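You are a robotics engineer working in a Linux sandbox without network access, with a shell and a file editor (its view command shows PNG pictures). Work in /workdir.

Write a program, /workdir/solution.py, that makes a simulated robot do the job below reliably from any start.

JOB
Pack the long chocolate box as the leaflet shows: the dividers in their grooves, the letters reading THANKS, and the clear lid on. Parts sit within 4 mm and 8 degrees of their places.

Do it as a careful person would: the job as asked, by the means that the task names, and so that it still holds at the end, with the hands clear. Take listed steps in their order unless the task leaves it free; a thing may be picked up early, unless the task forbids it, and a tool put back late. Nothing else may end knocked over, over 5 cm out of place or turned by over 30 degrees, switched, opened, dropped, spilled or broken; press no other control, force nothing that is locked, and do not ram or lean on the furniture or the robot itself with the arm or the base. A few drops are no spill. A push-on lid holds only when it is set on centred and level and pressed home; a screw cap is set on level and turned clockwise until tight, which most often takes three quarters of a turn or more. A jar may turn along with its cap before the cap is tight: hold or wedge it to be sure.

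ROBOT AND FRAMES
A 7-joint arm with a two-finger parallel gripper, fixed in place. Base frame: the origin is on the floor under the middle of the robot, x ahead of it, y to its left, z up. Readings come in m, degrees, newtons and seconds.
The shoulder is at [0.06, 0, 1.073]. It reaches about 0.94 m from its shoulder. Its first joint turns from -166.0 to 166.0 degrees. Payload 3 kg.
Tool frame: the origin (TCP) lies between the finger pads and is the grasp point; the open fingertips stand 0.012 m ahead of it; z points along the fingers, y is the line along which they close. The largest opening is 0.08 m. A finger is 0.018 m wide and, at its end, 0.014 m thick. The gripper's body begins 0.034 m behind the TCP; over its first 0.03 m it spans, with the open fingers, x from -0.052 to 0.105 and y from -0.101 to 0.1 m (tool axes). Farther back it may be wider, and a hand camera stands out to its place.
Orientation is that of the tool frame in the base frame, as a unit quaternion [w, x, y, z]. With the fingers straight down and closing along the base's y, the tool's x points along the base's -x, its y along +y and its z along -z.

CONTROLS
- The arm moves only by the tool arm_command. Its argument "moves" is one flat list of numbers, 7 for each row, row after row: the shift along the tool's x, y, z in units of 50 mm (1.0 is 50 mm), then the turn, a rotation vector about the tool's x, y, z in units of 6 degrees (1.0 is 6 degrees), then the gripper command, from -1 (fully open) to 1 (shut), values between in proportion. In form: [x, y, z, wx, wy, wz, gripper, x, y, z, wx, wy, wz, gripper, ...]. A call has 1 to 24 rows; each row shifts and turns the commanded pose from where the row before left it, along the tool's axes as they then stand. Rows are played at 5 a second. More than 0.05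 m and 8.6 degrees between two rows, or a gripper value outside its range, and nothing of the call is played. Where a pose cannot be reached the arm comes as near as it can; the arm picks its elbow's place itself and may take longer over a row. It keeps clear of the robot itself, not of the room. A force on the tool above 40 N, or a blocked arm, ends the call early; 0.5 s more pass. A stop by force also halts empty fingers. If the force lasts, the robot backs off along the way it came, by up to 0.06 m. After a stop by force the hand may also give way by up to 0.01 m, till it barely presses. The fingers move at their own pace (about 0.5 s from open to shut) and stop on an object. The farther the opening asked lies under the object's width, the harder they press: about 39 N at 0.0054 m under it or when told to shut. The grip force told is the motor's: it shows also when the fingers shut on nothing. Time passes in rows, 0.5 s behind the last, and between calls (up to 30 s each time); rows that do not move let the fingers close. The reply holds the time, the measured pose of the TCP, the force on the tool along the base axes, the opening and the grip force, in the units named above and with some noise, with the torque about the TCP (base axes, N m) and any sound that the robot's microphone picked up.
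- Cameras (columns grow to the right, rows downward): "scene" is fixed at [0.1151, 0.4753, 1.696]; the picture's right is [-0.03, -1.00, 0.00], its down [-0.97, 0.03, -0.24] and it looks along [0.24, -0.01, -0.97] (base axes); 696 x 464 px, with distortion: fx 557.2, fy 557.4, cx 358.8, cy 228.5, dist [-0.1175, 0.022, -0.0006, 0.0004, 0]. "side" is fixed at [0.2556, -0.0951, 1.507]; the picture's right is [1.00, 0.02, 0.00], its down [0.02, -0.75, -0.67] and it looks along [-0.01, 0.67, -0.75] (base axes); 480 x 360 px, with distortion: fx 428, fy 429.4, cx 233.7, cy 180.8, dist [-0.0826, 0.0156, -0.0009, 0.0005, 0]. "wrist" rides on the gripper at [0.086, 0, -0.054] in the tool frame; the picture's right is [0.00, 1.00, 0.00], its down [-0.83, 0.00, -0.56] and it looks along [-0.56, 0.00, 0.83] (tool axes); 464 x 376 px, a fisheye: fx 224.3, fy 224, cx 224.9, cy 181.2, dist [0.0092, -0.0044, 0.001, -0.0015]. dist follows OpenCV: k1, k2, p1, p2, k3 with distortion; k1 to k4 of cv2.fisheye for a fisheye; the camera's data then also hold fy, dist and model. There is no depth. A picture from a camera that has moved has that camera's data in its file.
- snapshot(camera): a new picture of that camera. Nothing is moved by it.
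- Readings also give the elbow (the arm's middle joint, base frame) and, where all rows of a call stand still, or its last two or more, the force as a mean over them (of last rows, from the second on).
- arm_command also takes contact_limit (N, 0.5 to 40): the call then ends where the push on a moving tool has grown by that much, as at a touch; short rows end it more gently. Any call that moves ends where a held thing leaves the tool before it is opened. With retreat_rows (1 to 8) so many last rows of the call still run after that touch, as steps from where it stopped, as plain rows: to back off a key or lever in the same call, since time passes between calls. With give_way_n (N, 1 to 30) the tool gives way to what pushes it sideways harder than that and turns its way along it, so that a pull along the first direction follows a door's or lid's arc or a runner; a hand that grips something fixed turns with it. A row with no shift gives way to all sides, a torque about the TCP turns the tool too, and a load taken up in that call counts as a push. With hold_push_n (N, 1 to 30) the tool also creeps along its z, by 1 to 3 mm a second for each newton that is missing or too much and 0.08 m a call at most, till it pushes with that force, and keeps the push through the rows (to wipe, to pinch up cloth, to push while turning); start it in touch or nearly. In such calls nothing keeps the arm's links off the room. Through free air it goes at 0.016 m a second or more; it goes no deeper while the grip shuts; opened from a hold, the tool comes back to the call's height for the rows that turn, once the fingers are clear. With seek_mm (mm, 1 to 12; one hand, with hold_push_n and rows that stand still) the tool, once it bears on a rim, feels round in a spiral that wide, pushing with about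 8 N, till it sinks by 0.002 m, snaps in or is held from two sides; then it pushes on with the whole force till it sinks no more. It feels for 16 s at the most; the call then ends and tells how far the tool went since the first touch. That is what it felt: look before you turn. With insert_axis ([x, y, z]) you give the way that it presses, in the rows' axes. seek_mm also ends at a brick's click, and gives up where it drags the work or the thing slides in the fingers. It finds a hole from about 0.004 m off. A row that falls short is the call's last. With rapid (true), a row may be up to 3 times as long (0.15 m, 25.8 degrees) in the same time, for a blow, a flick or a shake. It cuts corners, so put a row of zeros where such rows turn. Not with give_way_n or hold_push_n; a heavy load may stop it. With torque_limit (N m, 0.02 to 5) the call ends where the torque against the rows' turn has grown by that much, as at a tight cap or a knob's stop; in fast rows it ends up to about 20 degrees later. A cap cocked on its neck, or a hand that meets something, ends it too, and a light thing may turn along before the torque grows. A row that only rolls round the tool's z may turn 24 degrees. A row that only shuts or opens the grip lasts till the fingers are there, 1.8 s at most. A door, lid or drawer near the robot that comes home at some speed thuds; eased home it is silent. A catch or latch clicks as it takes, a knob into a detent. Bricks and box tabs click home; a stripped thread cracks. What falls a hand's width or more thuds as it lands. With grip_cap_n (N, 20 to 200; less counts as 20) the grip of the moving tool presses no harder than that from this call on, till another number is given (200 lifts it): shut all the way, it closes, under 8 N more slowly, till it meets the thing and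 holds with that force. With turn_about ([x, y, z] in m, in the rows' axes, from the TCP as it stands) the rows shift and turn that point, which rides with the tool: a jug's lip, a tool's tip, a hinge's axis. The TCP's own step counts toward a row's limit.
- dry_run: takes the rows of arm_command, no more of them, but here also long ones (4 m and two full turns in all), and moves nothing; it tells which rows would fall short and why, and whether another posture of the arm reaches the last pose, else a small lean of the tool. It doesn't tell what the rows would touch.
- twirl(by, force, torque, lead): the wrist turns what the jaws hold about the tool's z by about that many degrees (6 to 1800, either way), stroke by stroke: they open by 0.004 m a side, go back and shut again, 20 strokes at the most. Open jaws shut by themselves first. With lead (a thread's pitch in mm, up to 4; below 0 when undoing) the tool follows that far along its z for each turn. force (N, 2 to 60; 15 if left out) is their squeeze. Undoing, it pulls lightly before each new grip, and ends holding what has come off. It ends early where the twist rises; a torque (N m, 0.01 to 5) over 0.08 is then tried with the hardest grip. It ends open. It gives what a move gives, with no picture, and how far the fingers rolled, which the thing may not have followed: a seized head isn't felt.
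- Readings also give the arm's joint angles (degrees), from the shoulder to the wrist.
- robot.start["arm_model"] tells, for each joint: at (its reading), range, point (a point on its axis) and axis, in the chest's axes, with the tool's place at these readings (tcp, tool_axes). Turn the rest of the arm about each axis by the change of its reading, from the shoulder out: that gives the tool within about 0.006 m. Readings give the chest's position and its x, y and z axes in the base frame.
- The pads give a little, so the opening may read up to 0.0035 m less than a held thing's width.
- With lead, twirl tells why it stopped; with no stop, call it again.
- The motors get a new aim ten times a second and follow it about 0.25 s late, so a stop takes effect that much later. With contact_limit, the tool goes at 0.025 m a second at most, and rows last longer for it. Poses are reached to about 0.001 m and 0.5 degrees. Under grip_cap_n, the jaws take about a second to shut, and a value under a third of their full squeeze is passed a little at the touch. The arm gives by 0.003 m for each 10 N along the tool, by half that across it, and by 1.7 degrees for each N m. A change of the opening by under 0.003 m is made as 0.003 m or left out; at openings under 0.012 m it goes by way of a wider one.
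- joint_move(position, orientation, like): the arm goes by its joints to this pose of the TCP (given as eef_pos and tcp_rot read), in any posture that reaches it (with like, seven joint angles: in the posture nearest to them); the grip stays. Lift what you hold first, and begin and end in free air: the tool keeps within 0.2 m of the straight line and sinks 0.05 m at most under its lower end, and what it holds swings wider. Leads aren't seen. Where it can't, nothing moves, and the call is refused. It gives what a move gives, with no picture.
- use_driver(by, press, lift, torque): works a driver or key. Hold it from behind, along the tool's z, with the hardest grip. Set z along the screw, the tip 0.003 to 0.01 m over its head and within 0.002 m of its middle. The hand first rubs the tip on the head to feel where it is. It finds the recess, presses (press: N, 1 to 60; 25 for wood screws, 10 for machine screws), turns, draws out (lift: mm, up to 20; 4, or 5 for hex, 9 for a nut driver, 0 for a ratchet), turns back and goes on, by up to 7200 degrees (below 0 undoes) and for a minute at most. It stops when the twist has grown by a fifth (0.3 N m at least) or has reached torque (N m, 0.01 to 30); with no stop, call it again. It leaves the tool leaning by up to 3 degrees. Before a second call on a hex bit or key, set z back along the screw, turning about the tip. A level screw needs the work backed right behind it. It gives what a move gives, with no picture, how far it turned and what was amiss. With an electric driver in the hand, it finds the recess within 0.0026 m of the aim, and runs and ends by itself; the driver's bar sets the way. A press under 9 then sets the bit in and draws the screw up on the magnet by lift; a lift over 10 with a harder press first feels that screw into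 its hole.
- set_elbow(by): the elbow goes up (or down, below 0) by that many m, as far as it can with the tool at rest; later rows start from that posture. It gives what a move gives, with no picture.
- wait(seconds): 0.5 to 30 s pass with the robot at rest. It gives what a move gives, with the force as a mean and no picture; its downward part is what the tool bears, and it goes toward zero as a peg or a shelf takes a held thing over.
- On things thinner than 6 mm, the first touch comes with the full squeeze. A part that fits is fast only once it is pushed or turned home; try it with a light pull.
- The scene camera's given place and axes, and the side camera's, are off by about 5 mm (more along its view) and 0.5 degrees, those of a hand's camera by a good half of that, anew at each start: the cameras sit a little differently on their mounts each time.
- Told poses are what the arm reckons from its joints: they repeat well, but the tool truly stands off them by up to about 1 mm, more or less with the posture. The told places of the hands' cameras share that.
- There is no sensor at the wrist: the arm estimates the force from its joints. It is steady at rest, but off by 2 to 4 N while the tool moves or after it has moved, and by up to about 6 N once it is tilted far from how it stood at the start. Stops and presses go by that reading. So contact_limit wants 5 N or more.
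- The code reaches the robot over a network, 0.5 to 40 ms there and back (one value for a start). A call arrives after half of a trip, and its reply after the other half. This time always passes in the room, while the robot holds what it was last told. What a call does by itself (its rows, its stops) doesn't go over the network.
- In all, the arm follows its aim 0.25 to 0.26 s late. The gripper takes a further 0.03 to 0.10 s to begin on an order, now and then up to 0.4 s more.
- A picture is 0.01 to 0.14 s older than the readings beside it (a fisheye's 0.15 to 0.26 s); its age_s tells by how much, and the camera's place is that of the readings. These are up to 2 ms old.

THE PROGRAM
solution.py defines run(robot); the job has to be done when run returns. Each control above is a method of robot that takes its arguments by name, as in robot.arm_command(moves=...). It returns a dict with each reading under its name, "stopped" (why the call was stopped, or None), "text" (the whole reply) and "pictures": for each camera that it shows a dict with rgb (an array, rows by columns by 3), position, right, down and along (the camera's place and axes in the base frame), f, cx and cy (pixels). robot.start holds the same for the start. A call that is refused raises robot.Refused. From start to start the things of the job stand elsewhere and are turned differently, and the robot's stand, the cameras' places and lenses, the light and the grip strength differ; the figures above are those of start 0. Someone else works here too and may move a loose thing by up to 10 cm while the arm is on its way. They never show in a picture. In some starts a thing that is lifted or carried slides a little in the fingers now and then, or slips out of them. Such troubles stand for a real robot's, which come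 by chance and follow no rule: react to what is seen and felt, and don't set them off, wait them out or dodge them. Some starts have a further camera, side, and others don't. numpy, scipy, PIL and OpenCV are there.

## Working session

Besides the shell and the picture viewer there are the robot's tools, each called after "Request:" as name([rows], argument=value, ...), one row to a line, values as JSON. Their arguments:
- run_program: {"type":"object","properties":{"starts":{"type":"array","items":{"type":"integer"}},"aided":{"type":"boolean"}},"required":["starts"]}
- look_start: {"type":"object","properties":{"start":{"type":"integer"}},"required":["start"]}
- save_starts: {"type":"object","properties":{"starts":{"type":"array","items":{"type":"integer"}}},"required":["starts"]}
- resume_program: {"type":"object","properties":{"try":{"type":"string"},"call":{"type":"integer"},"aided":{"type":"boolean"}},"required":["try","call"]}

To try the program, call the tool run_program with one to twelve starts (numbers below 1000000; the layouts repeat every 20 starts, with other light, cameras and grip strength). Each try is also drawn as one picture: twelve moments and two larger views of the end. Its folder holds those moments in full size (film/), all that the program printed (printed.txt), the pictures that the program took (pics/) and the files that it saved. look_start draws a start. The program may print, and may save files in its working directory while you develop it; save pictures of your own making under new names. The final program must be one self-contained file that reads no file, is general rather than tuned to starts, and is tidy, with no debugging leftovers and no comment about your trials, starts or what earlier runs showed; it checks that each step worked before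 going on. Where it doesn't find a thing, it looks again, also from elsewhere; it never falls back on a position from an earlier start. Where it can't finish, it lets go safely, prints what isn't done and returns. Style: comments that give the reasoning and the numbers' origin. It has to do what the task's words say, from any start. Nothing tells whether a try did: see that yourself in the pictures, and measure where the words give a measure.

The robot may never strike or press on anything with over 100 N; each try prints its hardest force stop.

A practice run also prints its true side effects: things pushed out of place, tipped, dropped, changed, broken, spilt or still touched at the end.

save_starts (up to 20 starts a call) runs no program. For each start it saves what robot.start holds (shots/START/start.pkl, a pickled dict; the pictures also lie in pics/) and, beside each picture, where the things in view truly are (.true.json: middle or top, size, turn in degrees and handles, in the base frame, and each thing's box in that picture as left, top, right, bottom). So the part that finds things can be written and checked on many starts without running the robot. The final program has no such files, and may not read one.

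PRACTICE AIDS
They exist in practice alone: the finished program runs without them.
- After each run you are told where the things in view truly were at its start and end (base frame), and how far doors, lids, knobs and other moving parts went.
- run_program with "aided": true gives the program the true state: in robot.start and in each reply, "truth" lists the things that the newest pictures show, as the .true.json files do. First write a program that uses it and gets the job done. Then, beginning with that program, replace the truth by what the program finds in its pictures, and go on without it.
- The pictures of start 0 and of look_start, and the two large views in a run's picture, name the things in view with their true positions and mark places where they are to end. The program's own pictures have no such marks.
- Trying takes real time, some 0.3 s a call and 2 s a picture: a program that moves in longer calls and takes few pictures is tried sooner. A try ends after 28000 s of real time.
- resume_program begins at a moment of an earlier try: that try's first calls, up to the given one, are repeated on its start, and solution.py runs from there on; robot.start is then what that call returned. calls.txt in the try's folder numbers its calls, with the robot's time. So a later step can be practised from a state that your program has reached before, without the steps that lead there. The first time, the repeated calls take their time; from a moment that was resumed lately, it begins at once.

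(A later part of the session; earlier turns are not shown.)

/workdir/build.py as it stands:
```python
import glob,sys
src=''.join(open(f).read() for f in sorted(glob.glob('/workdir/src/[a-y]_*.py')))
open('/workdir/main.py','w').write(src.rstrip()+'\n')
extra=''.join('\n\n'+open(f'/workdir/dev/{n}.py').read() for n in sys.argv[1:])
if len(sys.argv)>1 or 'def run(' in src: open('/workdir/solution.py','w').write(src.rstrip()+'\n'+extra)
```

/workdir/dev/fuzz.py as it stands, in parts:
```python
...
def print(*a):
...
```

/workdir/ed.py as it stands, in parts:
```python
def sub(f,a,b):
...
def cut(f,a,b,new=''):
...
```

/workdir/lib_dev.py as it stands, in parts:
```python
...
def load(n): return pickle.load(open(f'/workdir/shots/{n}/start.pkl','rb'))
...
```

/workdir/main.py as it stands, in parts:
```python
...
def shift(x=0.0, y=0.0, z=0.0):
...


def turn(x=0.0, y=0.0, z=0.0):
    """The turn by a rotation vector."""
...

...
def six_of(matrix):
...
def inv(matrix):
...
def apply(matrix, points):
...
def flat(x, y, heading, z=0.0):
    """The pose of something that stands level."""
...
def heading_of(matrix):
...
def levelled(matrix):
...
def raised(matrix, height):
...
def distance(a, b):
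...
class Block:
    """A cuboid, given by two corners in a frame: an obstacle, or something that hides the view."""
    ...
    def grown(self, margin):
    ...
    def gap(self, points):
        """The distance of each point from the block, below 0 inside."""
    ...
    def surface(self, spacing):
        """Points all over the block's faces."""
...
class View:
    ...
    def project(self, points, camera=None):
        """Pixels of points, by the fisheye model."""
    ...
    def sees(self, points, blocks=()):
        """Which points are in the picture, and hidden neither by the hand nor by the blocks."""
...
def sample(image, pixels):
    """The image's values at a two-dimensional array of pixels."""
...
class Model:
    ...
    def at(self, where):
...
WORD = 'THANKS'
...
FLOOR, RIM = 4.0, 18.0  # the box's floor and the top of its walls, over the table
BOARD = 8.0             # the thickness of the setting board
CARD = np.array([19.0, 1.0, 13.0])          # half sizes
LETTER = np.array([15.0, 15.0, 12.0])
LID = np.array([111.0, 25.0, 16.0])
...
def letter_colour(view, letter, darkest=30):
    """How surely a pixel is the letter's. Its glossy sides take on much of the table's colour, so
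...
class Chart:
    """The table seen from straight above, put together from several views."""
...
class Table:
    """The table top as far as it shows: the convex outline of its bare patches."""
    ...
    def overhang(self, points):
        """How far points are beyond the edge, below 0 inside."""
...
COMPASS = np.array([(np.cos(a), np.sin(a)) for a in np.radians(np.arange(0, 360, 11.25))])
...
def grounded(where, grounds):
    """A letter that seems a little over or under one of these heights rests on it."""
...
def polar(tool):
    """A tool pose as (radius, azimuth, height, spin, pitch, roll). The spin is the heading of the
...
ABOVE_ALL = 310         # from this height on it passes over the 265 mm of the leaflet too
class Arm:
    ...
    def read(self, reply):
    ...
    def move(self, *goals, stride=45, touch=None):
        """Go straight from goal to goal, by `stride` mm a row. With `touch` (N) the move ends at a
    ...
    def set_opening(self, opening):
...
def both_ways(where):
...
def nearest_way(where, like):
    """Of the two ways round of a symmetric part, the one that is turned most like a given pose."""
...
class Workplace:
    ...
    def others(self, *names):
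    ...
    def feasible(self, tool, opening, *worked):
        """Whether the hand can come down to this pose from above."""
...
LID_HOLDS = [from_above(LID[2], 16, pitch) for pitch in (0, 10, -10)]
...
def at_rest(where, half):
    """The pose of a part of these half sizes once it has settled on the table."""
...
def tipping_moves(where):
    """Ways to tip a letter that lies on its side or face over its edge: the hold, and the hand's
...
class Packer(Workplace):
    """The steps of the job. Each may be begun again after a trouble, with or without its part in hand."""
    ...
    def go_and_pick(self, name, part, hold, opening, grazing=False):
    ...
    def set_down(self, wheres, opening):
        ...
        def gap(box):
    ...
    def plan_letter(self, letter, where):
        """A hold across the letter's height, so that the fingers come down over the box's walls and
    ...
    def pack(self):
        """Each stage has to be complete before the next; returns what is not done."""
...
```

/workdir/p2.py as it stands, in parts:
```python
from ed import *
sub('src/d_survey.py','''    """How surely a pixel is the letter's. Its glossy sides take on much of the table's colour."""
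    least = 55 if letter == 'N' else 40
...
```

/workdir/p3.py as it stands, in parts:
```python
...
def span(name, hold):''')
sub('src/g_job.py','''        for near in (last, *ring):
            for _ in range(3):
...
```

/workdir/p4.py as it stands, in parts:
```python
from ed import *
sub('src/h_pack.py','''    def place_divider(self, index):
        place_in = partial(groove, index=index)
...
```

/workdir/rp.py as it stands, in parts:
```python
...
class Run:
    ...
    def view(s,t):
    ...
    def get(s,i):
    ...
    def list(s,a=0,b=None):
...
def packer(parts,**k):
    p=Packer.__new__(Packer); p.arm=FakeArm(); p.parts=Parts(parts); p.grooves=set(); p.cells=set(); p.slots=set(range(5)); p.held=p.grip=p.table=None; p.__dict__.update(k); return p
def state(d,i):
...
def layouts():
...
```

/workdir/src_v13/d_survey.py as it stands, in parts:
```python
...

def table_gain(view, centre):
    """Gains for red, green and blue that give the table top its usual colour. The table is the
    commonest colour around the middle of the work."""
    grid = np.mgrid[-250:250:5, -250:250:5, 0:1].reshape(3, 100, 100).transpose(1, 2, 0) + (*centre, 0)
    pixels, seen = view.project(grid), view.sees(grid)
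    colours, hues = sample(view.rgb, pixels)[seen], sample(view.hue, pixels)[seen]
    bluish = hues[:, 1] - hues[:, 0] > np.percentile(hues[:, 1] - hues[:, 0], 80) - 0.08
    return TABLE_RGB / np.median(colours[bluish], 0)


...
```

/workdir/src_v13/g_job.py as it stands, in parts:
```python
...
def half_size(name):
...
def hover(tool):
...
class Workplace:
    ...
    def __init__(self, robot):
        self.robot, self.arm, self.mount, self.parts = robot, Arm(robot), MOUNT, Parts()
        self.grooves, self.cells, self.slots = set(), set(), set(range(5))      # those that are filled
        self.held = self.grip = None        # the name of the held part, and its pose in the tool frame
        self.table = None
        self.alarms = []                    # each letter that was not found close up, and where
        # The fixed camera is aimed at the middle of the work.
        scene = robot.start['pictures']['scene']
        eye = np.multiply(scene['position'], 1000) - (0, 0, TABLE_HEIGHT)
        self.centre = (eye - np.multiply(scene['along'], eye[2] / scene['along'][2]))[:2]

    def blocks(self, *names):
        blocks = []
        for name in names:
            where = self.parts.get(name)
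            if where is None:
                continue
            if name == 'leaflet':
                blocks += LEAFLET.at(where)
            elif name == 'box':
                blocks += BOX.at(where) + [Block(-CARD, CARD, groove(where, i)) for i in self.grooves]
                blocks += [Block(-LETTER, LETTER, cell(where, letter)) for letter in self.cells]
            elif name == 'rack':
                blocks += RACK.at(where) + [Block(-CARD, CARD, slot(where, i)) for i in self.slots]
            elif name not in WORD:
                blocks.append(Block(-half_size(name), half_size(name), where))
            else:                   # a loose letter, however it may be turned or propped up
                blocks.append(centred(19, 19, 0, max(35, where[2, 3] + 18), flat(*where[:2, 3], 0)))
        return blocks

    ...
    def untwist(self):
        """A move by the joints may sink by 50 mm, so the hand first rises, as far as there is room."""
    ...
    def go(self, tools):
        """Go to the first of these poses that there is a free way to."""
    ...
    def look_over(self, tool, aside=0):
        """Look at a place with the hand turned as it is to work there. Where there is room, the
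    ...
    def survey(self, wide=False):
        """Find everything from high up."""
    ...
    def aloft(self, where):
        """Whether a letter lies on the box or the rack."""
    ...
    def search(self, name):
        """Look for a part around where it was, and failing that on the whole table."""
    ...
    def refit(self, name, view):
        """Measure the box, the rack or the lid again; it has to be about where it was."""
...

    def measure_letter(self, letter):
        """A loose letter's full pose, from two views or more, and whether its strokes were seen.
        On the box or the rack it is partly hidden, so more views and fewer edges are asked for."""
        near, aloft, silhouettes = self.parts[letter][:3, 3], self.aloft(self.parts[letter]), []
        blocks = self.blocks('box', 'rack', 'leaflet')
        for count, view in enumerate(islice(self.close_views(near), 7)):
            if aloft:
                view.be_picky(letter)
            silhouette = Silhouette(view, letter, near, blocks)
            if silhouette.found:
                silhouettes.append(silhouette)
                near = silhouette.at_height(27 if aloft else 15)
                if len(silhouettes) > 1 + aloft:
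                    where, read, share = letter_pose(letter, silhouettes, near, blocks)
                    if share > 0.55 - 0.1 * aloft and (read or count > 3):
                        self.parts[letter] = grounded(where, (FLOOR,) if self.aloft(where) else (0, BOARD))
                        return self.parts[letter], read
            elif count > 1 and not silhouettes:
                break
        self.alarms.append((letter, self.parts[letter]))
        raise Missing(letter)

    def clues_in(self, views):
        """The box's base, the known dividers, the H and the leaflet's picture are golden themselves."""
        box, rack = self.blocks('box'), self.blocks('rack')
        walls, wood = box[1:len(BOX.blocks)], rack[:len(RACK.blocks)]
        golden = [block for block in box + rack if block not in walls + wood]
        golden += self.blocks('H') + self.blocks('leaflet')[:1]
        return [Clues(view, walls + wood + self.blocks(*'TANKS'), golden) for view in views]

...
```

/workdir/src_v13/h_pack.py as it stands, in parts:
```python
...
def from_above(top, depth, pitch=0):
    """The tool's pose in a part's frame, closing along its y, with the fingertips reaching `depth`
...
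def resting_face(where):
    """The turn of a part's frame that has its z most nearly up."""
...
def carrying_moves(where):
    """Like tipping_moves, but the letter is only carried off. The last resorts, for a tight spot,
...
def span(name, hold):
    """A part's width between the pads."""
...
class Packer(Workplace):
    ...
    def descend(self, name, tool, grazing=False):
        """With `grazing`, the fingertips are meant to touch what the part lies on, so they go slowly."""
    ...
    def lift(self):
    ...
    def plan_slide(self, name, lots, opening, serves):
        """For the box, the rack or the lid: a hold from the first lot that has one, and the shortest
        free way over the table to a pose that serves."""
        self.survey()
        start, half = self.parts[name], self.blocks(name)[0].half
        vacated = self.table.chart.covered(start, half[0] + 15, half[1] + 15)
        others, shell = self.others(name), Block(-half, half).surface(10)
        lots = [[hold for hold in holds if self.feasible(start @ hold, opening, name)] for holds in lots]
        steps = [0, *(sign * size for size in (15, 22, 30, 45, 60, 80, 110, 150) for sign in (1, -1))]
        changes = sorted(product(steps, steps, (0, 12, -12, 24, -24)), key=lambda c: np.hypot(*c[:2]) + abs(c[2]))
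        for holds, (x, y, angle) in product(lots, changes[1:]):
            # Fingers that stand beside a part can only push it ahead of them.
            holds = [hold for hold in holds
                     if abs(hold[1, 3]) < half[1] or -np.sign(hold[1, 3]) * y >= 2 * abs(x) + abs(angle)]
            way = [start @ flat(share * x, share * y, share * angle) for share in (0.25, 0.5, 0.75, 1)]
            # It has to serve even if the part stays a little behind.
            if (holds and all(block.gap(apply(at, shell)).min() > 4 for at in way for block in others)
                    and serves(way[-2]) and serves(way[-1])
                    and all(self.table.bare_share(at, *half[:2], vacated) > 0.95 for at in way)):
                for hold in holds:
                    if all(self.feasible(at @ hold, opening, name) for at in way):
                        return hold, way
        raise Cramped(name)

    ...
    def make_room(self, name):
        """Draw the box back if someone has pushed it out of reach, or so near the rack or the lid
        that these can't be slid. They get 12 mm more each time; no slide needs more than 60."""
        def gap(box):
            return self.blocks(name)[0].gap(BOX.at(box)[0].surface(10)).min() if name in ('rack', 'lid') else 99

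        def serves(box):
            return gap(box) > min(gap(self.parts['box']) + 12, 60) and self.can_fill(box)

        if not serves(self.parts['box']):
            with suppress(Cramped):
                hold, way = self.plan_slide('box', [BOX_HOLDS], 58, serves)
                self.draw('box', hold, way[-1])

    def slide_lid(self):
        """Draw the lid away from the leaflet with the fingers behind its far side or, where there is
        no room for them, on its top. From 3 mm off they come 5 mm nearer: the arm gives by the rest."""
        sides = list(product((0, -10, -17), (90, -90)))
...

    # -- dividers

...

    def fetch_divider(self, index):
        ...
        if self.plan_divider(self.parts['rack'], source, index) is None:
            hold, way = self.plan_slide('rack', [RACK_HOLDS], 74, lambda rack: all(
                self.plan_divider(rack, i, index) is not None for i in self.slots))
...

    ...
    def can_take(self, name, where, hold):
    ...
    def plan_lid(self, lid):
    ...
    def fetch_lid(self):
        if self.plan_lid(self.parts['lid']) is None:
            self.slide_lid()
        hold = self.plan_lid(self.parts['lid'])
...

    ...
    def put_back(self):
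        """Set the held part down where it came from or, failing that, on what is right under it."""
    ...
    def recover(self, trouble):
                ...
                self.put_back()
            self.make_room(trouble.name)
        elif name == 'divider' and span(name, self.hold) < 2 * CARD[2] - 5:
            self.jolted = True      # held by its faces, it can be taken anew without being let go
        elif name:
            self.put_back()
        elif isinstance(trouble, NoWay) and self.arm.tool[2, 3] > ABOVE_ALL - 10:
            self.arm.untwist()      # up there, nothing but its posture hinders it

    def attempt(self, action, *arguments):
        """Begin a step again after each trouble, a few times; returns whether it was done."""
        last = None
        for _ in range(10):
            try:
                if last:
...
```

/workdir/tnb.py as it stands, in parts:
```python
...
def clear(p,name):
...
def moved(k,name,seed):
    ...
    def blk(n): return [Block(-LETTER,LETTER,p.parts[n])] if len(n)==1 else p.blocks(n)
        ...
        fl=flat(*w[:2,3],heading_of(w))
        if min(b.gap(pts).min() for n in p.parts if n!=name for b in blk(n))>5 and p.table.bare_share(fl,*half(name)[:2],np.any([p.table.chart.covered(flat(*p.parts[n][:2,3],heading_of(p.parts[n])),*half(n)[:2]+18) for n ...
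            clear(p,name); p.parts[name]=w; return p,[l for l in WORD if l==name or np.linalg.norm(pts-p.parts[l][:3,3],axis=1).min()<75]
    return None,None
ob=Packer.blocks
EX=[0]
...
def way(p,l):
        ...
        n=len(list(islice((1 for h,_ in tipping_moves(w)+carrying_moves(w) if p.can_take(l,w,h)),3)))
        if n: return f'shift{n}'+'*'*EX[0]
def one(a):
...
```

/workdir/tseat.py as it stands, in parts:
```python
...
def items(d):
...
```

```bash
cd /workdir && cat > tstray.py <<'E'
from rp import *
from multiprocessing import Pool
import sys,time
def one(d):
    d=d.split('/')[1]; r=Run(d); S=state(d,None); out=[]
    seen=set()
    for i,f in enumerate(r.F):
        if 'letter_pose' not in f['caller']: continue
        l=[n for n in f['model']['names'] if n in list(WORD)][0]
        if l in seen or f['out'][1]<0.55: continue
        seen.add(l)
        p=state(d,[k for k,c,w in S if w==('place_letter',l)][0]); where=p.parts[l]=f['out'][0]
        views=[r.view(t) for t in f['views']]
        grid=np.mgrid[-66:66:2,-66:66:2,3:4].reshape(3,66,66).transpose(1,2,0)+(*where[:2,3],0)
        def score(o,*gone):
            blocks=[b.grown(4) for b in p.others(*gone)]
            vis=np.all([v.sees(grid,blocks) for v in views],0)&(p.table.overhang(grid)<-8)
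            return cv2.blur(vis*np.min([sample(letter_colour(v,o),v.project(grid)) for v in views],0),(9,9)).max()
        for o in WORD:
            if o==l or o not in p.parts: continue
            a=score(o); dd=distance(where,p.parts[o])
            if a>0.12 or dd<65: out.append(f'{d} {l} {o} stray {a:.2f} all {score(o,o):.2f} known at {dd:.0f}')
    return out
if __name__=='__main__':
    cv2.setNumThreads(1)
    with Pool(2) as Q:
        for r in Q.imap(one,sorted(glob.glob('runs/065*/fits.pkl')+glob.glob('runs/05[23]*/fits.pkl')+glob.glob('runs/062*/fits.pkl'))):
            for l in r: print(l,flush=True)
E
export OMP_NUM_THREADS=1 OPENBLAS_NUM_THREADS=1; time python tstray.py > stray.txt; sort -k5 -n -r stray.txt | head -14; echo; sort -k7 -n stray.txt | awk '$10<65' | head -12; wc -l stray.txt
```

```text
065_start281 H S stray 0.99 all 0.99 known at 124
053_start270 H S stray 0.58 all 1.00 known at 80
065_start283 K S stray 0.00 all 0.99 known at 60
065_start283 A N stray 0.00 all 0.87 known at 63
065_start282 N K stray 0.00 all 0.96 known at 64
065_start281 S H stray 0.00 all 0.98 known at 45
065_start280 T A stray 0.00 all 0.89 known at 60
065_start280 H A stray 0.00 all 0.78 known at 54
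065_start278 H K stray 0.00 all 0.97 known at 55
065_start277 N K stray 0.00 all 0.59 known at 61
062_start302 N K stray 0.00 all 0.98 known at 64
062_start262 N K stray 0.00 all 0.99 known at 64
053_start272 T H stray 0.00 all 0.76 known at 64
053_start272 N S stray 0.00 all 0.95 known at 58

065_start277 N K stray 0.00 all 0.59 known at 61
052_start257 N K stray 0.00 all 0.60 known at 62
053_start272 T H stray 0.00 all 0.76 known at 64
065_start280 H A stray 0.00 all 0.78 known at 54
065_start283 A N stray 0.00 all 0.87 known at 63
052_start263 K S stray 0.00 all 0.88 known at 61
065_start280 T A stray 0.00 all 0.89 known at 60
053_start260 H A stray 0.00 all 0.91 known at 54
053_start269 A S stray 0.00 all 0.95 known at 51
053_start272 N S stray 0.00 all 0.95 known at 58
053_start267 A S stray 0.00 all 0.96 known at 58
065_start282 N K stray 0.00 all 0.96 known at 64
23 stray.txt
real	0m27.507s
user	0m48.280s
sys	0m1.798s
```

```bash
cd /workdir && cat runs/053_start270/printed.txt; cat ed.py; python - <<'E'
from ed import *
import inspect
sub('src/g_job.py' if 'src' not in inspect.getsource(sub) else 'g_job', '''        self.alarms = []                    # each letter that was not found close up, and where
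''','''        self.alarms = []                    # each letter that was not found close up, and where
        self.exact = {}                     # the poses of letters that were measured as obstacles
''')
E
grep -n "exact" src/*.py
```

```text
Trouble: the part slipped out of the fingers.
The box is packed.
def sub(f,a,b):
    f='/workdir/'+f; s=open(f).read(); assert s.count(a)==1,(f,a,s.count(a)); open(f,'w').write(s.replace(a,b))
def cut(f,a,b,new=''):
    f='/workdir/'+f; s=open(f).read(); assert s.count(a)==1,(f,a,s.count(a)); i=s.index(a); j=s.index(b,i+1) if b else len(s); open(f,'w').write(s[:i]+new+s[j:])
src/g_job.py:58:        self.exact = {}                     # the poses of letters that were measured as obstacles
```

```bash
cd /workdir && python - <<'E'
from rp import *
r=Run('053_start270'); p=state('053_start270',1)
for f in r.F:
    if 'letter_pose' in f['caller']:
        l=[n for n in f['model']['names'] if n in list(WORD)][0]; print(l,(f['out'][0]-p.parts[l])[:3,3].round(),f['out'][1])
E
python - <<'E'
from ed import *
sub('src/g_job.py','''            elif name not in WORD:
                blocks''','''            elif name not in WORD or where is self.exact.get(name):
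                blocks''')
sub('src/g_job.py','''                        self.parts[letter] = grounded(where, (FLOOR,) if self.aloft(where) else (0, BOARD))
                        return self.parts[letter], read
''','''                        where = self.parts[letter] = grounded(where, (FLOOR,) if self.aloft(where) else (0, BOARD))
                        for other in self.newcomers(letter, [silhouette.view for silhouette in silhouettes]):
                            self.search(other)
                        return where, read
''')
sub('src/g_job.py','''    def measure_letter(self, letter):
''','''    def newcomers(self, letter, views):
        """The letters that have been pushed up to this one: their colour shows on the table around
        it, where nothing is known to be. A letter fills 0.6 of an 18 mm square or more, chance next to none."""
        grid = table_grid(self.parts[letter][:2, 3], 66, 2)
        known = [block.grown(4) for block in self.others()]
        bare = np.all([view.sees(grid, known) for view in views], 0) & (self.table.overhang(grid) < -8)
        colours = {other: np.min([sample(letter_colour(view, other), view.project(grid)) for view in views], 0)
                   for other in WORD if other != letter and other not in self.cells}
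        return [other for other, colour in colours.items() if cv2.blur(bare * colour, (9, 9)).max() > 0.4]

    def measure_letter(self, letter):
''')
sub('src/g_job.py','''    def clues_in(self, views):
''','''    def measure_neighbours(self, letter):
        """The letters around a hemmed-in one leave more room once it is known how they are turned."""
        for other in WORD:
            where = self.parts.get(other)
            if (other != letter and where is not None and where is not self.exact.get(other)
                    and distance(where, self.parts[letter]) < 80):
                self.exact[other], _ = self.measure_letter(other)

    def clues_in(self, views):
''')
sub('src/d_survey.py','''def table_gain(view, centre):
''','''def table_grid(centre, reach, spacing):
    """A square of points on the table."""
    line = np.arange(-reach, reach, spacing)
    return np.dstack(np.meshgrid(line + centre[0], line + centre[1], 0.0))


def table_gain(view, centre):
''')
sub('src/d_survey.py','''np.mgrid[-250:250:5, -250:250:5, 0:1].reshape(3, 100, 100).transpose(1, 2, 0) + (*centre, 0)''','table_grid(centre, 250, 5)')
sub('src/h_pack.py','''            self.make_room(trouble.name)
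        elif name == 'divider' and span(name, self.hold) < 2 * CARD[2] - 5:
            self.jolted = True      # held by its faces, it can be taken anew without being let go
        elif name:
            self.put_back()
        elif isinstance(trouble, NoWay) and self.arm.tool[2, 3] > ABOVE_ALL - 10:
            self.arm.untwist()      # up there, nothing but its posture hinders it
''','''            self.make_room(trouble.name)
            if trouble.name in WORD:
                self.measure_neighbours(trouble.name)
        elif name == 'divider' and span(name, self.hold) < 2 * CARD[2] - 5:
            self.jolted = True      # held by its faces, it can be taken anew without being let go
        elif not name and isinstance(trouble, NoWay) and self.arm.tool[2, 3] > ABOVE_ALL - 10:
            self.arm.untwist()      # up there, nothing but its posture hinders it
        else:
            if name:
                self.put_back()
            if self.table and not self.lid_astray:
                self.survey()       # something may have been pushed into the way
''')
E
python build.py log; cat > t.py <<'E'
from rp import *
print(table_grid((1,2),66,2).shape, table_grid((1,2),66,2)[0,1])
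for d in sorted(glob.glob('runs/065*/fits.pkl')+glob.glob('runs/053*/fits.pkl')):
    d=d.split('/')[1]; r=Run(d); S=state(d,None); seen=set()
    for f in r.F:
        if 'letter_pose' not in f['caller']: continue
        l=[n for n in f['model']['names'] if n in list(WORD)][0]
        if f['out'][1]<0.55: continue
        p=state(d,[k for k,c,w in S if w==('place_letter',l)][0]); p.parts[l]=f['out'][0]
        n=p.newcomers(l,[r.view(t) for t in f['views']])
        if n: print(d,l,n)
E
python t.py | uniq -c; cat dev/cramp.py; ls dev
```

```text
T [1. 1. 5.] 0.9516129032258065
T [-365.   58.   -3.] 0.9731182795698925
H [ 1. -0. -3.] 0.9868421052631579
A [0. 0. 5.] 0.94
N [ 2.  0. -3.] 0.9491525423728814
K [0. 0. 5.] 0.9363636363636364
K [-33.  38.  -0.] 0.7946428571428571
K [-33.  38.   0.] 0.7678571428571429
K [-33.  38.  -0.] 0.6785714285714286
K [-33.  38.  -1.] 0.6857142857142857
K [-264.   70.   -2.] 0.8318181818181818
S [19. 26. -3.] 0.9471153846153846
      1 (66, 66, 3) [-63. -64.   0.]
_CASES=[((98,-165),[('box',(37,-153,1)),('box',(128,-141,5))]),((-341,-236),[('box',(-362,-174,-81)),('box',(-392,-172,-80))]),((-14,-192),[('box',(-99,-147,1))]),((-44,-272),[('box',(-56,-349,2))]),
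 ((-10,-168),[('rack',(-311,-175,-15)),('rack',(-212,-111,-15))]),((65,-155),[('box',(91,-140,5))]),((65,-239),[('box',(75,-209,-87))]),((-217,-214),[('box',(-288,-168,-72))])]
_sv=Packer.survey; _DONE=[]
def survey(self,*a,**k):
    _sv(self,*a,**k)
    if _DONE: return
    _DONE.append(1); L=levelled(self.parts['leaflet']); at=(inv(L)@self.parts['box'])[:2,3]
    cases=min(_CASES,key=lambda c:np.linalg.norm(at-c[0]))[1]
    name,to=cases[int(self.robot.start['joint angles'][0]>58)%len(cases)]
    start=self.parts[name]; goal=nearest_way(L@flat(*to),start); goal[2,3]=start[2,3]+0.5
    op=58 if name=='box' else 74
    hold=next(h for h in (BOX_HOLDS if name=='box' else RACK_HOLDS) if all(self.feasible(w@h,op-5,name) for w in (start,goal)))
    self.arm.set_opening(op); part=self.refit(name,self.look_over(start@hold)); self.pick(name,part,hold); self.lift(); self.set_down([goal],op)
    print('moved',name,to); self.parts[name]=start
Packer.survey=survey
_ps=Packer.plan_slide
def plan_slide(self,name,*a):
    r=_ps(self,name,*a); print('slide',name,six_of(inv(self.parts[name])@r[1][-1]).round()[[0,1,5]]); return r
Packer.plan_slide=plan_slide
cramp.py
drops.py
exp.py
exp1.py
fbox.py
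fcar.py
flet.py
flid.py
fuzz.py
ins.py
jam.py
ldrop.py
lean.py
log.py
lrec.py
pinch.py
posture.py
reach.py
rec.py
snap.py
step.py
tip.py
twist.pyTraceback (most recent call last):
  File "/workdir/t.py", line 10, in <module>
    n=p.newcomers(l,[r.view(t) for t in f['views']])
  File "/workdir/main.py", line 1575, in newcomers
    known = [block.grown(4) for block in self.others()]
                                         ~~~~~~~~~~~^^
  File "/workdir/main.py", line 1382, in others
    return self.blocks(*(name for name in self.parts if name not in names))
           ~~~~~~~~~~~^^^^^^^^^^^^^^^^^^^^^^^^^^^^^^^^^^^^^^^^^^^^^^^^^^^^^
  File "/workdir/main.py", line 1375, in blocks
    elif name not in WORD or where is self.exact.get(name):
                                      ^^^^^^^^^^
AttributeError: 'Packer' object has no attribute 'exact'
```

```bash
cd /workdir && sed -i 's/p.held=p.grip=p.table=None;/p.held=p.grip=p.table=None; p.exact={};/' rp.py && python t.py | uniq -c; cat dev/rec.py | head -30; cat dev/step.py | head
```

```text
      1 (66, 66, 3) [-63. -64.   0.]
      1 053_start270 K ['S']
     20 065_start281 H ['S']
def _truth(robot,arm,at,name='card divider'):
    T=robot.snapshot(camera='wrist')['truth']
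    T=[t for t in T if t['name']==name]
    if not T: return None
    c=min(T,key=lambda t:np.hypot(*(np.array(t['centre'][:2])*1e3-at[:2])))
    return (np.array(c['centre'])*1e3-(0,0,720)).round(1),c.get('tilt'),c.get('yaw')
_md=Workplace.measure_divider
def md(self,o):
    c=_md(self,o); print('   card',c[:3,3].round(1),'lean',np.degrees(np.arcsin(c[2,1])).round(),'x up',np.degrees(np.arcsin(c[2,0])).round(),'pic',_N[0],'call',_CALL[0],'truth',_truth(self.robot,self.arm,c[:3,3])); return c
Workplace.measure_divider=md
for _n in ('plan_by_faces','plan_by_edges'):
    def _w(n):
        f=getattr(Packer,n)
        def g(self,card,*a):
            r=f(self,card,*a)
            if r is not None and _tb.extract_stack()[-2].name!='plan_by_edges': print('     ',n[8:],*a,polar(card@r[n=='plan_by_faces'])[2:5].round(), a and polar(r[1]@r[0])[2:5].round())
            return r
        setattr(Packer,n,g)
    _w(_n)
def _run(robot):
    p=Packer(robot); arm=p.arm; p.attempt(p.survey)
    rng=np.random.default_rng(int(abs(p.parts['box'][0,3])*10))
    for k,what in enumerate(rng.permutation(['rack','box','table','table','box'])):
        p.fetch_divider(k)
        at={'table':lambda:flat(*p.free_spots('divider',p.parts['rack'][:2,3])[0],0),'rack':lambda:p.parts['rack']@shift(rng.uniform(-30,30),rng.uniform(-70,70)),'box':lambda:p.parts['box']@shift(rng.uniform(-90,90),rng.uniform(-25,25))}[what]()[:2,3]
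        p.go(flat(*at,azimuth(at)+s,75)@DOWN@turn(x=rng.choice([-8,8])) for s in rng.uniform(120,330,8))
        d=rng.normal(size=2)*8; arm.opening=14
        arm.play([arm.row(shift(*d))]*2+[arm.row(np.eye(4))]*2); arm.origin=arm.tool
        print(k,what); p.recover(Slipped('x'))
        if not p.attempt(p.place_divider,k): print('GAVE UP'); return
def run(robot):
    np.set_printoptions(suppress=True,linewidth=200)
    p=Packer(robot); p.survey(); p.fetch_divider(2)
    head=[(1.5, 0, 18, 0, -12, 0), *wiggle((1.5, 0, 15.5, 0, -12, 0), (1.5, 0, 11.5, 0, -12, 0), [(0, y, 0) for y in (2, -2, 2, -2, 1)])]
    WAYS_IN['divider']=((-CARD[0],0,-CARD[2]),head+[(1.5,0,10,0,-12,0),(-0.8,0,10,0,-10,0),(-4.3,0,10,0,-2.5,0),(-4.3,0,8,0,-1,0),(-4,0,1,0,0,0)])
    mv=p.arm.move
    print('mount',six_of(inv(MOUNT)@p.mount).round(2))
    def move(*g,**k):
        if k.get('stride')!=2: return mv(*g,**k)
        print('grip',six_of(inv(p.hold)@inv(p.grip)).round(2),'box',p.parts['box'][:3,3].round(2),heading_of(p.parts['box']))
```

```bash
cd /workdir && cat > mkres.py <<'E'
import sys,pickle,glob,base64,zlib
s=pickle.load(open(glob.glob(f'/workdir/runs/{sys.argv[1]}*')[0]+'/state.pkl','rb'))[int(sys.argv[2])]
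print(s['call'],s['what'])
open('dev/res.py','w').write(f'''import base64 as _b,zlib as _z
_S=_pk.loads(_z.decompress(_b.b64decode({base64.b64encode(zlib.compress(pickle.dumps(s)))!r})))
def _run(robot):
    import types
    st=dict(robot.start); st['pictures']=dict(scene=dict(position=[0,0,2],along=[0,0,-1])); robot.start=st
    p=Packer(robot); p.arm.twisted=False; p.arm.opening=p.arm.width
    p.parts.update(_S['parts'])
    for k in ('grooves','cells','slots','mount','centre'): setattr(p,k,_S[k])
    t=p.table=Table.__new__(Table); t.chart=Chart([],p.centre); t.bare=_S['bare']; t.clearing=ndimage.distance_transform_edt(t.bare)*2.5; t.sides=ConvexHull(t.chart.xy[t.bare]).equations
    def once(): del p.survey
    p.survey=once
    print('UNDONE',p.pack())
''')
E
python mkres.py 065_start281 7; python build.py log res
```

```text
172 ('place_letter', 'H')
```

Request:
resume_program(try="065_start281", call=171)

```text
start 281: the program ran to its end; ended at 581 s after 405 calls; force stops 0; side effects: none; picture: runs/066_start281/film.png
truly, at the start (base frame, m): long chocolate box middle [0.374, 0.546, 0.729], turned -46.0 degrees; card divider middle [0.146, 0.606, 0.743], turned -25.0 degrees; card divider middle [0.161, 0.639, 0.743], turned -25.0 degrees; card divider middle [0.177, 0.671, 0.743], turned -25.0 degrees; card divider middle [0.192, 0.704, 0.743], turned -25.0 degrees; card divider middle [0.207, 0.736, 0.743], turned -25.0 degrees; pink letter chocolate middle [0.549, 0.302, 0.737], turned 141.0 degrees; yellow letter chocolate middle [0.44, 0.615, 0.732], turned -50.0 degrees; green letter chocolate middle [0.331, 0.331, 0.732], turned -80.0 degrees; blue letter chocolate middle [0.26, 0.374, 0.732], turned 18.0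 degrees; orange letter chocolate middle [0.482, 0.429, 0.74], turned 62.0 degrees; purple letter chocolate middle [0.531, 0.534, 0.732], turned -119.0 degrees; clear chocolate box lid middle [0.272, 0.478, 0.736], turned 134.0 degrees; setting board middle [0.501, 0.367, 0.724], turned -48.0 degrees
truly, at the end (base frame, m): long chocolate box middle [0.374, 0.546, 0.729], turned -46.0 degrees; card divider middle [0.324, 0.597, 0.737], turned -136.0 degrees; card divider middle [0.349, 0.572, 0.737], turned -136.0 degrees; card divider middle [0.374, 0.547, 0.737], turned -136.0 degrees; card divider middle [0.398, 0.521, 0.737], turned -135.0 degrees; card divider middle [0.423, 0.495, 0.737], turned -136.0 degrees; pink letter chocolate middle [0.312, 0.611, 0.736], turned -46.0 degrees; yellow letter chocolate middle [0.44, 0.615, 0.732], turned -50.0 degrees; green letter chocolate middle [0.361, 0.559, 0.736], turned -45.0 degrees; blue letter chocolate middle [0.386, 0.533, 0.736], turned -46.0 degrees; orange letter chocolate middle [0.411, 0.507, 0.736], turned -45.0 degrees; purple letter chocolate middle [0.474, 0.588, 0.732], turned -115.0 degrees; clear chocolate box lid middle [0.272, 0.478, 0.736], turned 134.0 degrees; chocolate leaflet middle [0.541, 0.719, 0.853], turned -46.0 degrees; setting board middle [0.501, 0.367, 0.724], turned -48.0 degrees; divider rack middle [0.175, 0.669, 0.729], turned -25.0 degrees
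truly, parts that move: top small-parts cabinet drawer slides from 0 (shut) to 315 (open) mm: 0 at the start, 0 to 0 on the way, 0 at the end
Trouble: there is no way to move the H.
Trouble: there is no way to move the H.
Trouble: there is no way to move the H.
Trouble: there is no way to move the H.
Trouble: there is no way to move the H.
Trouble: there is no way to move the H.
Trouble: there is no way to move the H.
Trouble: there is no way to move the H.
Trouble: there is no way to move the H.
Trouble: there is no way to move the H.
Trouble: there is no way to move the S.
Trouble: there is no way to move the S.
Trouble: there is no way to move the S.
Trouble: there is no way to move the S.
Trouble: there is no way to move the S.
Trouble: there is no way to move the S.
Trouble: there is no way to move the S.
Trouble: there is no way to move the S.
Trouble: there is no way to move the S.
Trouble: there is no way to move the S.
Trouble: there is no way to move the H.
Trouble: there is no way to move the H.
Trouble: there is no way to move the H.
Trouble: there is no way to move the H.
Trouble: there is no way to move the H.
Trouble: there is no way to move the H.
Trouble: there is no way to move the H.
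Trouble: there is no way to move the H.
Trouble: there is no way to move the H.
Trouble: there is no way to move the H.
Trouble: there is no way to move the S.
Trouble: there is no way to move the S.
Trouble: there is no way to move the S.
Trouble: there is no way to move the S.
Trouble: there is no way to move the S.
Trouble: there is no way to move the S.
Trouble: there is no way to move the S.
Trouble: there is no way to move the S.
Trouble: there is no way to move the S.
Trouble: there is no way to move the S.
UNDONE ['the letter H', 'the letter S', 'the lid']
```

```bash
cd /workdir && python - <<'E'
from ed import *
cut('src/g_job.py','    def measure_neighbours(self, letter):','    def clues_in(')
f='src/h_pack.py'
sub(f,'''        """For the box, the rack or the lid: a hold from the first lot that has one, and the shortest
        free way over the table to a pose that serves."""
        self.survey()
''','''        """A hold from the first lot that has one, and the shortest free way over the table to a pose
        that serves. It takes a fresh survey to know where the table is bare."""
''')
sub(f,'''        if not serves(self.parts['box']):
            with suppress(Cramped):
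''','''        if not serves(self.parts['box']):
            self.survey()
            with suppress(Cramped):
''')
sub(f,'''            hold, way = self.plan_slide('rack',''','''            self.survey()
            hold, way = self.plan_slide('rack',''')
cut(f,'    def slide_lid(self):','    # -- dividers','''    def slide(self, name, hold, way):
        """Move a part with the fingers behind it or on its top. From 3 mm off they come 5 mm nearer:
        the arm gives by the rest."""
        part = self.parts[name]
        nearer = shift(y=-5 * np.sign(hold[1, 3])) if abs(hold[1, 3]) > half_size(name)[1] else shift(z=-5)
        self.descend(name, part @ hold)
        way = [flat(*at[:2, 3], heading_of(at), part[2, 3]) for at in way]
        self.arm.move(*(at @ nearer @ hold for at in (part, *way)), way[-1] @ hold, stride=4)
        self.parts[name] = way[-1]
        self.lift()

    def free_lid(self):
        """Draw the lid away from the leaflet, by its top only if there is no room behind its far side."""
        sides = list(product((0, -10, -17), (90, -90)))
        behind = [turn(z=spin) @ shift(-LID[1] - 12) @ from_above(LID[2], 12, pitch) for pitch, spin in sides]
        on_top = [turn(z=spin) @ from_above(LID[2], -3, pitch) for pitch, spin in sides[:4]]
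        self.survey()
        hold, way = self.plan_slide('lid', (behind, on_top), 50, lambda lid: self.plan_lid(lid) is not None)
        self.arm.set_opening(50)
        self.refit('lid', self.look_over(self.parts['lid'] @ hold))
        self.slide('lid', hold, way)

    def free_letter(self, letter):
        """The letters around a hemmed-in one leave more room once it is known how they are turned.
        If none of the better holds is free even then, it is drawn clear by its top."""
        self.survey()
        for other in WORD:
            if other in self.parts and distance(self.parts[other], self.parts[letter]) < 80:
                self.exact[other], _ = self.measure_letter(other)
        where = self.parts[letter]
        level, top = levelled(where @ resting_face(where)), np.abs(where[2, :3]) @ LETTER
        better = [inv(level) @ where @ hold for hold, _ in carrying_moves(where)[:100]]
        on_top = [turn(z=spin) @ from_above(top, -3, pitch)
                  for pitch, spin in product((0, -10, 10, -17, 20, 30), range(0, 360, 15))]

        def serves(at):
            return any(self.can_take(letter, at, hold) for hold in better)

        if not (self.aloft(where) or serves(level)):
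            self.parts[letter] = self.exact[letter] = level
            with suppress(Cramped):
                hold, way = self.plan_slide(letter, [on_top], 4, serves)
                self.arm.set_opening(4)
                self.go([hover(level @ hold)])
                self.slide(letter, hold, way)

''')
sub(f,'self.slide_lid()','self.free_lid()')
sub(f,'self.measure_neighbours(trouble.name)','self.free_letter(trouble.name)')
E
cat > dev/slides.py <<'E'
_ps=Packer.plan_slide
def plan_slide(self,name,*a):
    r=_ps(self,name,*a); print('slide',name,six_of(inv(self.parts[name])@r[1][-1]).round()[[0,1,5]],'hold',polar(self.parts[name]@r[0]).round(),'call',_CALL[0]); return r
Packer.plan_slide=plan_slide
_ml=Packer.measure_letter
def ml(self,l):
    a=self.parts[l]; r=_ml(self,l)
    if abs(heading_of(a))>1e-6: print('   ',l,'off',(r[0]-a)[:3,3].round(1),round((heading_of(r[0]@resting_face(r[0]))-heading_of(a)+45)%90-45))
    return r
Packer.measure_letter=ml
E
python build.py log res slides
```

```text
(no output)
```

Request:
resume_program(try="065_start281", call=171)

```text
start 281: the program ran to its end; ended at 490 s after 229 calls; force stops 0; side effects: none; picture: runs/067_start281/film.png
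truly, at the start (base frame, m): long chocolate box middle [0.374, 0.546, 0.729], turned -46.0 degrees; card divider middle [0.146, 0.606, 0.743], turned -25.0 degrees; card divider middle [0.161, 0.639, 0.743], turned -25.0 degrees; card divider middle [0.177, 0.671, 0.743], turned -25.0 degrees; card divider middle [0.192, 0.704, 0.743], turned -25.0 degrees; card divider middle [0.207, 0.736, 0.743], turned -25.0 degrees; pink letter chocolate middle [0.549, 0.302, 0.737], turned 141.0 degrees; yellow letter chocolate middle [0.44, 0.615, 0.732], turned -50.0 degrees; green letter chocolate middle [0.331, 0.331, 0.732], turned -80.0 degrees; blue letter chocolate middle [0.26, 0.374, 0.732], turned 18.0 degrees; orange letter chocolate middle [0.482, 0.429, 0.74], turned 62.0 degrees; purple letter chocolate middle [0.531, 0.534, 0.732], turned -119.0 degrees; clear chocolate box lid middle [0.272, 0.478, 0.736], turned 134.0 degrees; setting board middle [0.501, 0.367, 0.724], turned -48.0 degrees
truly, at the end (base frame, m): long chocolate box middle [0.375, 0.545, 0.729], turned -46.0 degrees; card divider middle [0.326, 0.597, 0.737], turned -136.0 degrees; card divider middle [0.351, 0.571, 0.737], turned -136.0 degrees; card divider middle [0.376, 0.545, 0.737], turned -136.0 degrees; card divider middle [0.4, 0.519, 0.737], turned -136.0 degrees; card divider middle [0.425, 0.494, 0.737], turned -136.0 degrees; pink letter chocolate middle [0.314, 0.61, 0.736], turned -46.0 degrees; yellow letter chocolate middle [0.339, 0.584, 0.736], turned -46.0 degrees; green letter chocolate middle [0.364, 0.558, 0.736], turned -46.0 degrees; blue letter chocolate middle [0.387, 0.532, 0.736], turned -45.0 degrees; orange letter chocolate middle [0.412, 0.506, 0.736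], turned -46.0 degrees; purple letter chocolate middle [0.437, 0.481, 0.736], turned -46.0 degrees; clear chocolate box lid middle [0.375, 0.545, 0.74], turned 134.0 degrees; setting board middle [0.501, 0.367, 0.724], turned -48.0 degrees; divider rack middle [0.175, 0.669, 0.729], turned -25.0 degrees; chocolate leaflet middle [0.541, 0.719, 0.853], turned -46.0 degrees
truly, parts that move: top small-parts cabinet drawer slides from 0 (shut) to 315 (open) mm: 0 at the start, 0 to 0 on the way, 0 at the end
Trouble: there is no way to move the H.
slide H [-0. 15.  0.] hold [723.  58.  39. 147.  -0.  -0.] call 35
    H off [-0.7  0.6 -0. ] 0
    H off [ 0.6  1.1 -0.7] -13
    S off [-2.4  0.4  0.1] 3
UNDONE []
```

```bash
cd /workdir && cat > tnb2.py <<'E'
from rp import *
from multiprocessing import Pool
import time,sys
src=open('tnb.py').read(); exec(src[:src.index('ob=Packer.blocks')].replace("for b in blk(n))>5 and","for b in blk(n))>4 and min(b.gap(pts).min() for n in WORD if n!=name for b in blk(n))<12 and"))
def holds(p,l):
    w=p.parts[l]
    if p.plan_letter(l,w) is not None: return 'direct'
    n=next((i for i,(h,_) in enumerate(tipping_moves(w)+carrying_moves(w)) if p.can_take(l,w,h)),None)
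    if n is not None: return f'shift{n}'
def way(p,l):
    r=holds(p,l)
    if r: return r
    w=p.parts[l]; note=['*']
    def slide(name,hold,wy):
        note.append(f'drag{distance(wy[-1],w):.0f}'); p.parts[l]=wy[-1]@inv(p.parts[l])@w
    p.slide=slide; p.free_letter(l)
    if len(note)==1: p.parts[l]=w
    r=holds(p,l)
    return r and r+''.join(note)
def one(a):
    p,near=moved(*a)
    if p is None: return a,None
    p.grooves=set(range(5)); p.slots=set(); out=[]; p.measure_letter=lambda l:(p.parts[l],True); p.go=p.arm.set_opening=lambda *a:None
    t=time.time(); at=six_of(inv(p.parts['leaflet'])@flat(*p.parts[a[1]][:2,3],heading_of(p.parts[a[1]])))[[0,1,5]].round().tolist()
    for l in 2*WORD:
        if l in p.cells: continue
        r=way(p,l) if l in near else 'direct'
        if r!='direct': out.append((l,r))
        if r: clear(p,l); p.parts.pop(l); p.cells.add(l)
    return a,at,out,round(time.time()-t),'FAIL' if len(p.cells)<6 else '',[(l,six_of(inv(p.parts['leaflet'])@p.parts[l])[:2].round().tolist(),round(polar(p.parts[l])[0])) for l in WORD if l not in p.cells]
if __name__=='__main__':
    cv2.setNumThreads(1)
    with Pool(2) as Q:
        for r in Q.imap(one,[(k,n,s) for s in range(int(sys.argv[1]),int(sys.argv[2])) for k in range(20) for n in ('box','rack','lid',*WORD)]): print(*r,flush=True)
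E
export OMP_NUM_THREADS=1 OPENBLAS_NUM_THREADS=1; time timeout 560 python tnb2.py 0 4 > nb2.txt; grep -vc "None$" nb2.txt; grep -c shift nb2.txt; grep "FAIL\|\*\|shift[0-9][0-9][0-9]" nb2.txt
```

```text
508
328
(0, 'lid', 0) [69.0, -92.0, 7.0] [('S', 'shift185')] 1  []
(0, 'K', 0) [204.0, -299.0, 103.0] [('H', 'shift243')] 1  []
(1, 'H', 0) [84.0, -59.0, -4.0] [('H', 'shift194')] 1  []
(1, 'S', 0) [43.0, -67.0, -72.0] [('H', 'shift15*drag15')] 2  []
(2, 'lid', 0) [132.0, -45.0, 5.0] [('S', 'shift862')] 2  []
(3, 'K', 0) [113.0, -300.0, 16.0] [('H', 'shift12'), ('K', 'shift133'), ('S', 'shift43')] 1  []
(3, 'S', 0) [186.0, -329.0, 168.0] [('K', 'shift244'), ('S', 'shift26')] 0  []
(4, 'T', 0) [106.0, -87.0, 7.0] [('T', 'direct*drag15'), ('N', 'shift13')] 3  []
(5, 'lid', 0) [63.0, -58.0, 4.0] [('N', 'shift584')] 1  []
(9, 'lid', 0) [132.0, -74.0, 9.0] [('A', 'shift611')] 1  []
(9, 'A', 0) [236.0, -59.0, -179.0] [('A', 'shift255')] 1  []
(14, 'lid', 0) [91.0, -62.0, -2.0] [('S', 'shift320')] 1  []
(16, 'box', 0) [-89.0, -148.0, -0.0] [('K', 'shift122')] 1  []
(17, 'K', 0) [230.0, -52.0, 28.0] [('N', 'shift1070'), ('K', 'shift3')] 2  []
(18, 'H', 0) [216.0, -19.0, -152.0] [('H', 'shift163')] 1  []
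(18, 'K', 0) [305.0, 23.0, -82.0] [('H', 'shift529'), ('K', 'shift1')] 1  []
(19, 'lid', 0) [-37.0, -87.0, 1.0] [('N', 'shift322')] 1  []
(0, 'box', 1) [50.0, -230.0, -18.0] [('T', 'shift127')] 1  []
(0, 'lid', 1) [65.0, -61.0, 7.0] [('S', 'shift95*drag15')] 3  []
(0, 'H', 1) [153.0, -289.0, 113.0] [('T', 'shift327')] 1  []
(1, 'A', 1) [82.0, -319.0, -34.0] [('A', 'shift241')] 1  []
(1, 'S', 1) [39.0, -28.0, -72.0] [('H', 'shift3*drag15'), ('S', 'shift73')] 3  []
(3, 'K', 1) [130.0, -369.0, 16.0] [('K', 'shift79*'), ('S', 'shift43')] 1  []
(3, 'S', 1) [126.0, -355.0, 168.0] [('K', 'shift139'), ('S', 'shift49')] 0  []
(5, 'lid', 1) [75.0, -79.0, 4.0] [('N', 'shift584')] 1  []
(9, 'lid', 1) [133.0, -72.0, 9.0] [('A', 'shift978')] 2  []
(15, 'N', 1) [-37.0, -222.0, -165.0] [('A', 'shift320')] 1  []
(17, 'lid', 1) [58.0, -48.0, 0.0] [('K', 'shift1345')] 2  []
(17, 'K', 1) [232.0, -61.0, 28.0] [('N', 'shift541'), ('K', 'shift3')] 1  []
(0, 'lid', 2) [64.0, -62.0, 7.0] [('S', 'shift1341')] 2  []
(1, 'H', 2) [94.0, -67.0, -4.0] [('H', 'shift326')] 1  []
(1, 'S', 2) [48.0, -70.0, -72.0] [('H', 'shift491')] 1  []
(2, 'lid', 2) [134.0, -48.0, 5.0] [('S', 'shift862')] 1  []
(3, 'K', 2) [106.0, -302.0, 16.0] [('K', 'shift133'), ('S', 'shift43')] 0  []
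(9, 'lid', 2) [137.0, -69.0, 9.0] [('A', 'shift978')] 2  []
(14, 'lid', 2) [81.0, -60.0, -2.0] [('S', 'shift320')] 1  []
(17, 'lid', 2) [61.0, -53.0, 0.0] [('K', 'shift1345')] 2  []
(18, 'H', 2) [225.0, -47.0, -152.0] [('H', 'shift444')] 1  []
(18, 'K', 2) [232.0, -8.0, -82.0] [('H', 'direct*drag15'), ('K', 'shift131')] 4  []
(0, 'lid', 3) [64.0, -78.0, 7.0] [('S', 'shift185')] 1  []
(1, 'H', 3) [89.0, -60.0, -4.0] [('H', 'shift457')] 1  []
(1, 'S', 3) [44.0, -25.0, -72.0] [('H', 'shift63*'), ('S', 'shift73')] 2  []
(2, 'lid', 3) [149.0, -61.0, 5.0] [('S', 'shift691')] 1  []
(3, 'K', 3) [102.0, -303.0, 16.0] [('K', 'shift133'), ('S', 'shift43')] 0  []
(3, 'S', 3) [137.0, -352.0, 168.0] [('K', 'shift139'), ('S', 'shift49')] 0  []
(5, 'lid', 3) [81.0, -85.0, 4.0] [('N', 'shift320')] 1  []
(8, 'T', 3) [23.0, -279.0, -76.0] [('T', 'shift57*'), ('A', 'shift0')] 3  []
(17, 'lid', 3) [58.0, -61.0, 0.0] [('K', 'shift586')] 1  []
(17, 'K', 3) [232.0, -61.0, 28.0] [('N', 'shift541'), ('K', 'shift3')] 1  []
(18, 'H', 3) [234.0, 5.0, -152.0] [('H', 'shift1235')] 2  []
(18, 'K', 3) [303.0, 18.0, -82.0] [('H', 'shift529')] 1  []
real	3m48.796s
user	6m58.025s
sys	0m12.360s
```

```bash
cd /workdir && cat > mkstage.py <<'E'
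from rp import *
L=layouts()
C={0:[('lid',(65,-61,7)),('H',(153,-289,113))],1:[('S',(43,-67,-72)),('H',(89,-60,-4))],2:[('lid',(149,-61,5))],3:[('K',(130,-369,16))],4:[('T',(106,-87,7))],5:[('lid',(75,-79,4))],8:[('T',(23,-279,-76))],9:[('lid',(133,-72,9))],
15:[('N',(-37,-222,-165))],17:[('K',(230,-52,28)),('lid',(58,-61,0))],18:[('K',(232,-8,-82)),('H',(225,-47,-152))],19:[('lid',(-37,-87,1))],14:[('lid',(91,-62,-2))]}
T=[]
for k,c in C.items():
    p=state(L[k],1); F=inv(levelled(p.parts['leaflet'])); T.append((np.r_[(F@p.parts['box'])[:2,3],(F@p.parts['rack'])[:2,3]].round().tolist(),c))
open('dev/stage.py','w').write(f'_CASES={T}\n'+'''_sv=Packer.survey; _DONE=[]
def survey(self,*a,**k):
    _sv(self,*a,**k)
    if _DONE: return
    _DONE.append(1); L=levelled(self.parts['leaflet']); at=np.r_[(inv(L)@self.parts['box'])[:2,3],(inv(L)@self.parts['rack'])[:2,3]]
    cases=min(_CASES,key=lambda c:np.linalg.norm(at-c[0]))[1]
    name,to=cases[_WHICH%len(cases)]; old=dict(self.parts); goal=L@flat(*to)
    for l in WORD:
        if l==name or distance(self.parts[l],goal)<(70 if name in WORD else 150): self.exact[l],_=self.measure_letter(l)
    if name=='lid':
        start=self.parts[name]; goal=nearest_way(goal,start); goal[2,3]=start[2,3]; top=LID[2]; holds=[w@h for h in LID_HOLDS for w in both_ways(np.eye(4))]; level=goal
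    else:
        start=self.parts[name]; r=at_rest(start,LETTER); goal=shift(*(goal-r)[:2,3])@r; top=goal[2,3]; holds=[h for h,_ in carrying_moves(start)[:60]]; level=levelled(goal@resting_face(goal))
    shell=Block(-half_size(name),half_size(name)).surface(6); oth=self.others(name)
    def ok(w): return min(b.gap(apply(w,shell)).min() for b in oth)>1.5
    d=(start-goal)[:2,3]
    if not(all(ok(shift(*s*d)@goal) for s in np.linspace(0.1,0.9,8)) and abs(start[2,3]-goal[2,3])<1):
        hold,d=next((h,r*c) for r in (10,20,30,45,60) for c in COMPASS[::2] if ok(shift(*r*c)@goal) and ok(shift(*r*c/2)@goal) for h in holds if self.can_take(name,start,h) and self.can_take(name,shift(*r*c)@goal,h))
        op=span(name,hold)+12; self.go_and_pick(name,start,hold,op); self.set_down([raised(shift(*d)@goal,.5)],op)
    self.parts[name]=self.exact[name]=shift(*d)@level; op=50 if name=='lid' else 4
    way=[shift(*s*d)@level for s in (.75,.5,.25,0)]
    hold=next(h for pitch in (0,-10,10,-17,20,30) for spin in ((90,-90) if name=='lid' else range(0,360,15)) for h in [turn(z=spin)@from_above(top,-3,pitch)] if all(self.feasible(w@h,op,name) for w in [self.parts[name]]+way))
    self.arm.set_opening(op); self.go([hover(self.parts[name]@hold)]); self.slide(name,hold,way)
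    print('moved',name,to,'call',_CALL[0]); self.parts.update(old); self.exact={}
Packer.survey=survey
''')
E
python mkstage.py; echo "_WHICH=0" > dev/w0.py; echo "_WHICH=1" > dev/w1.py; python build.py log slides w0 stage
```

```text
(no output)
```

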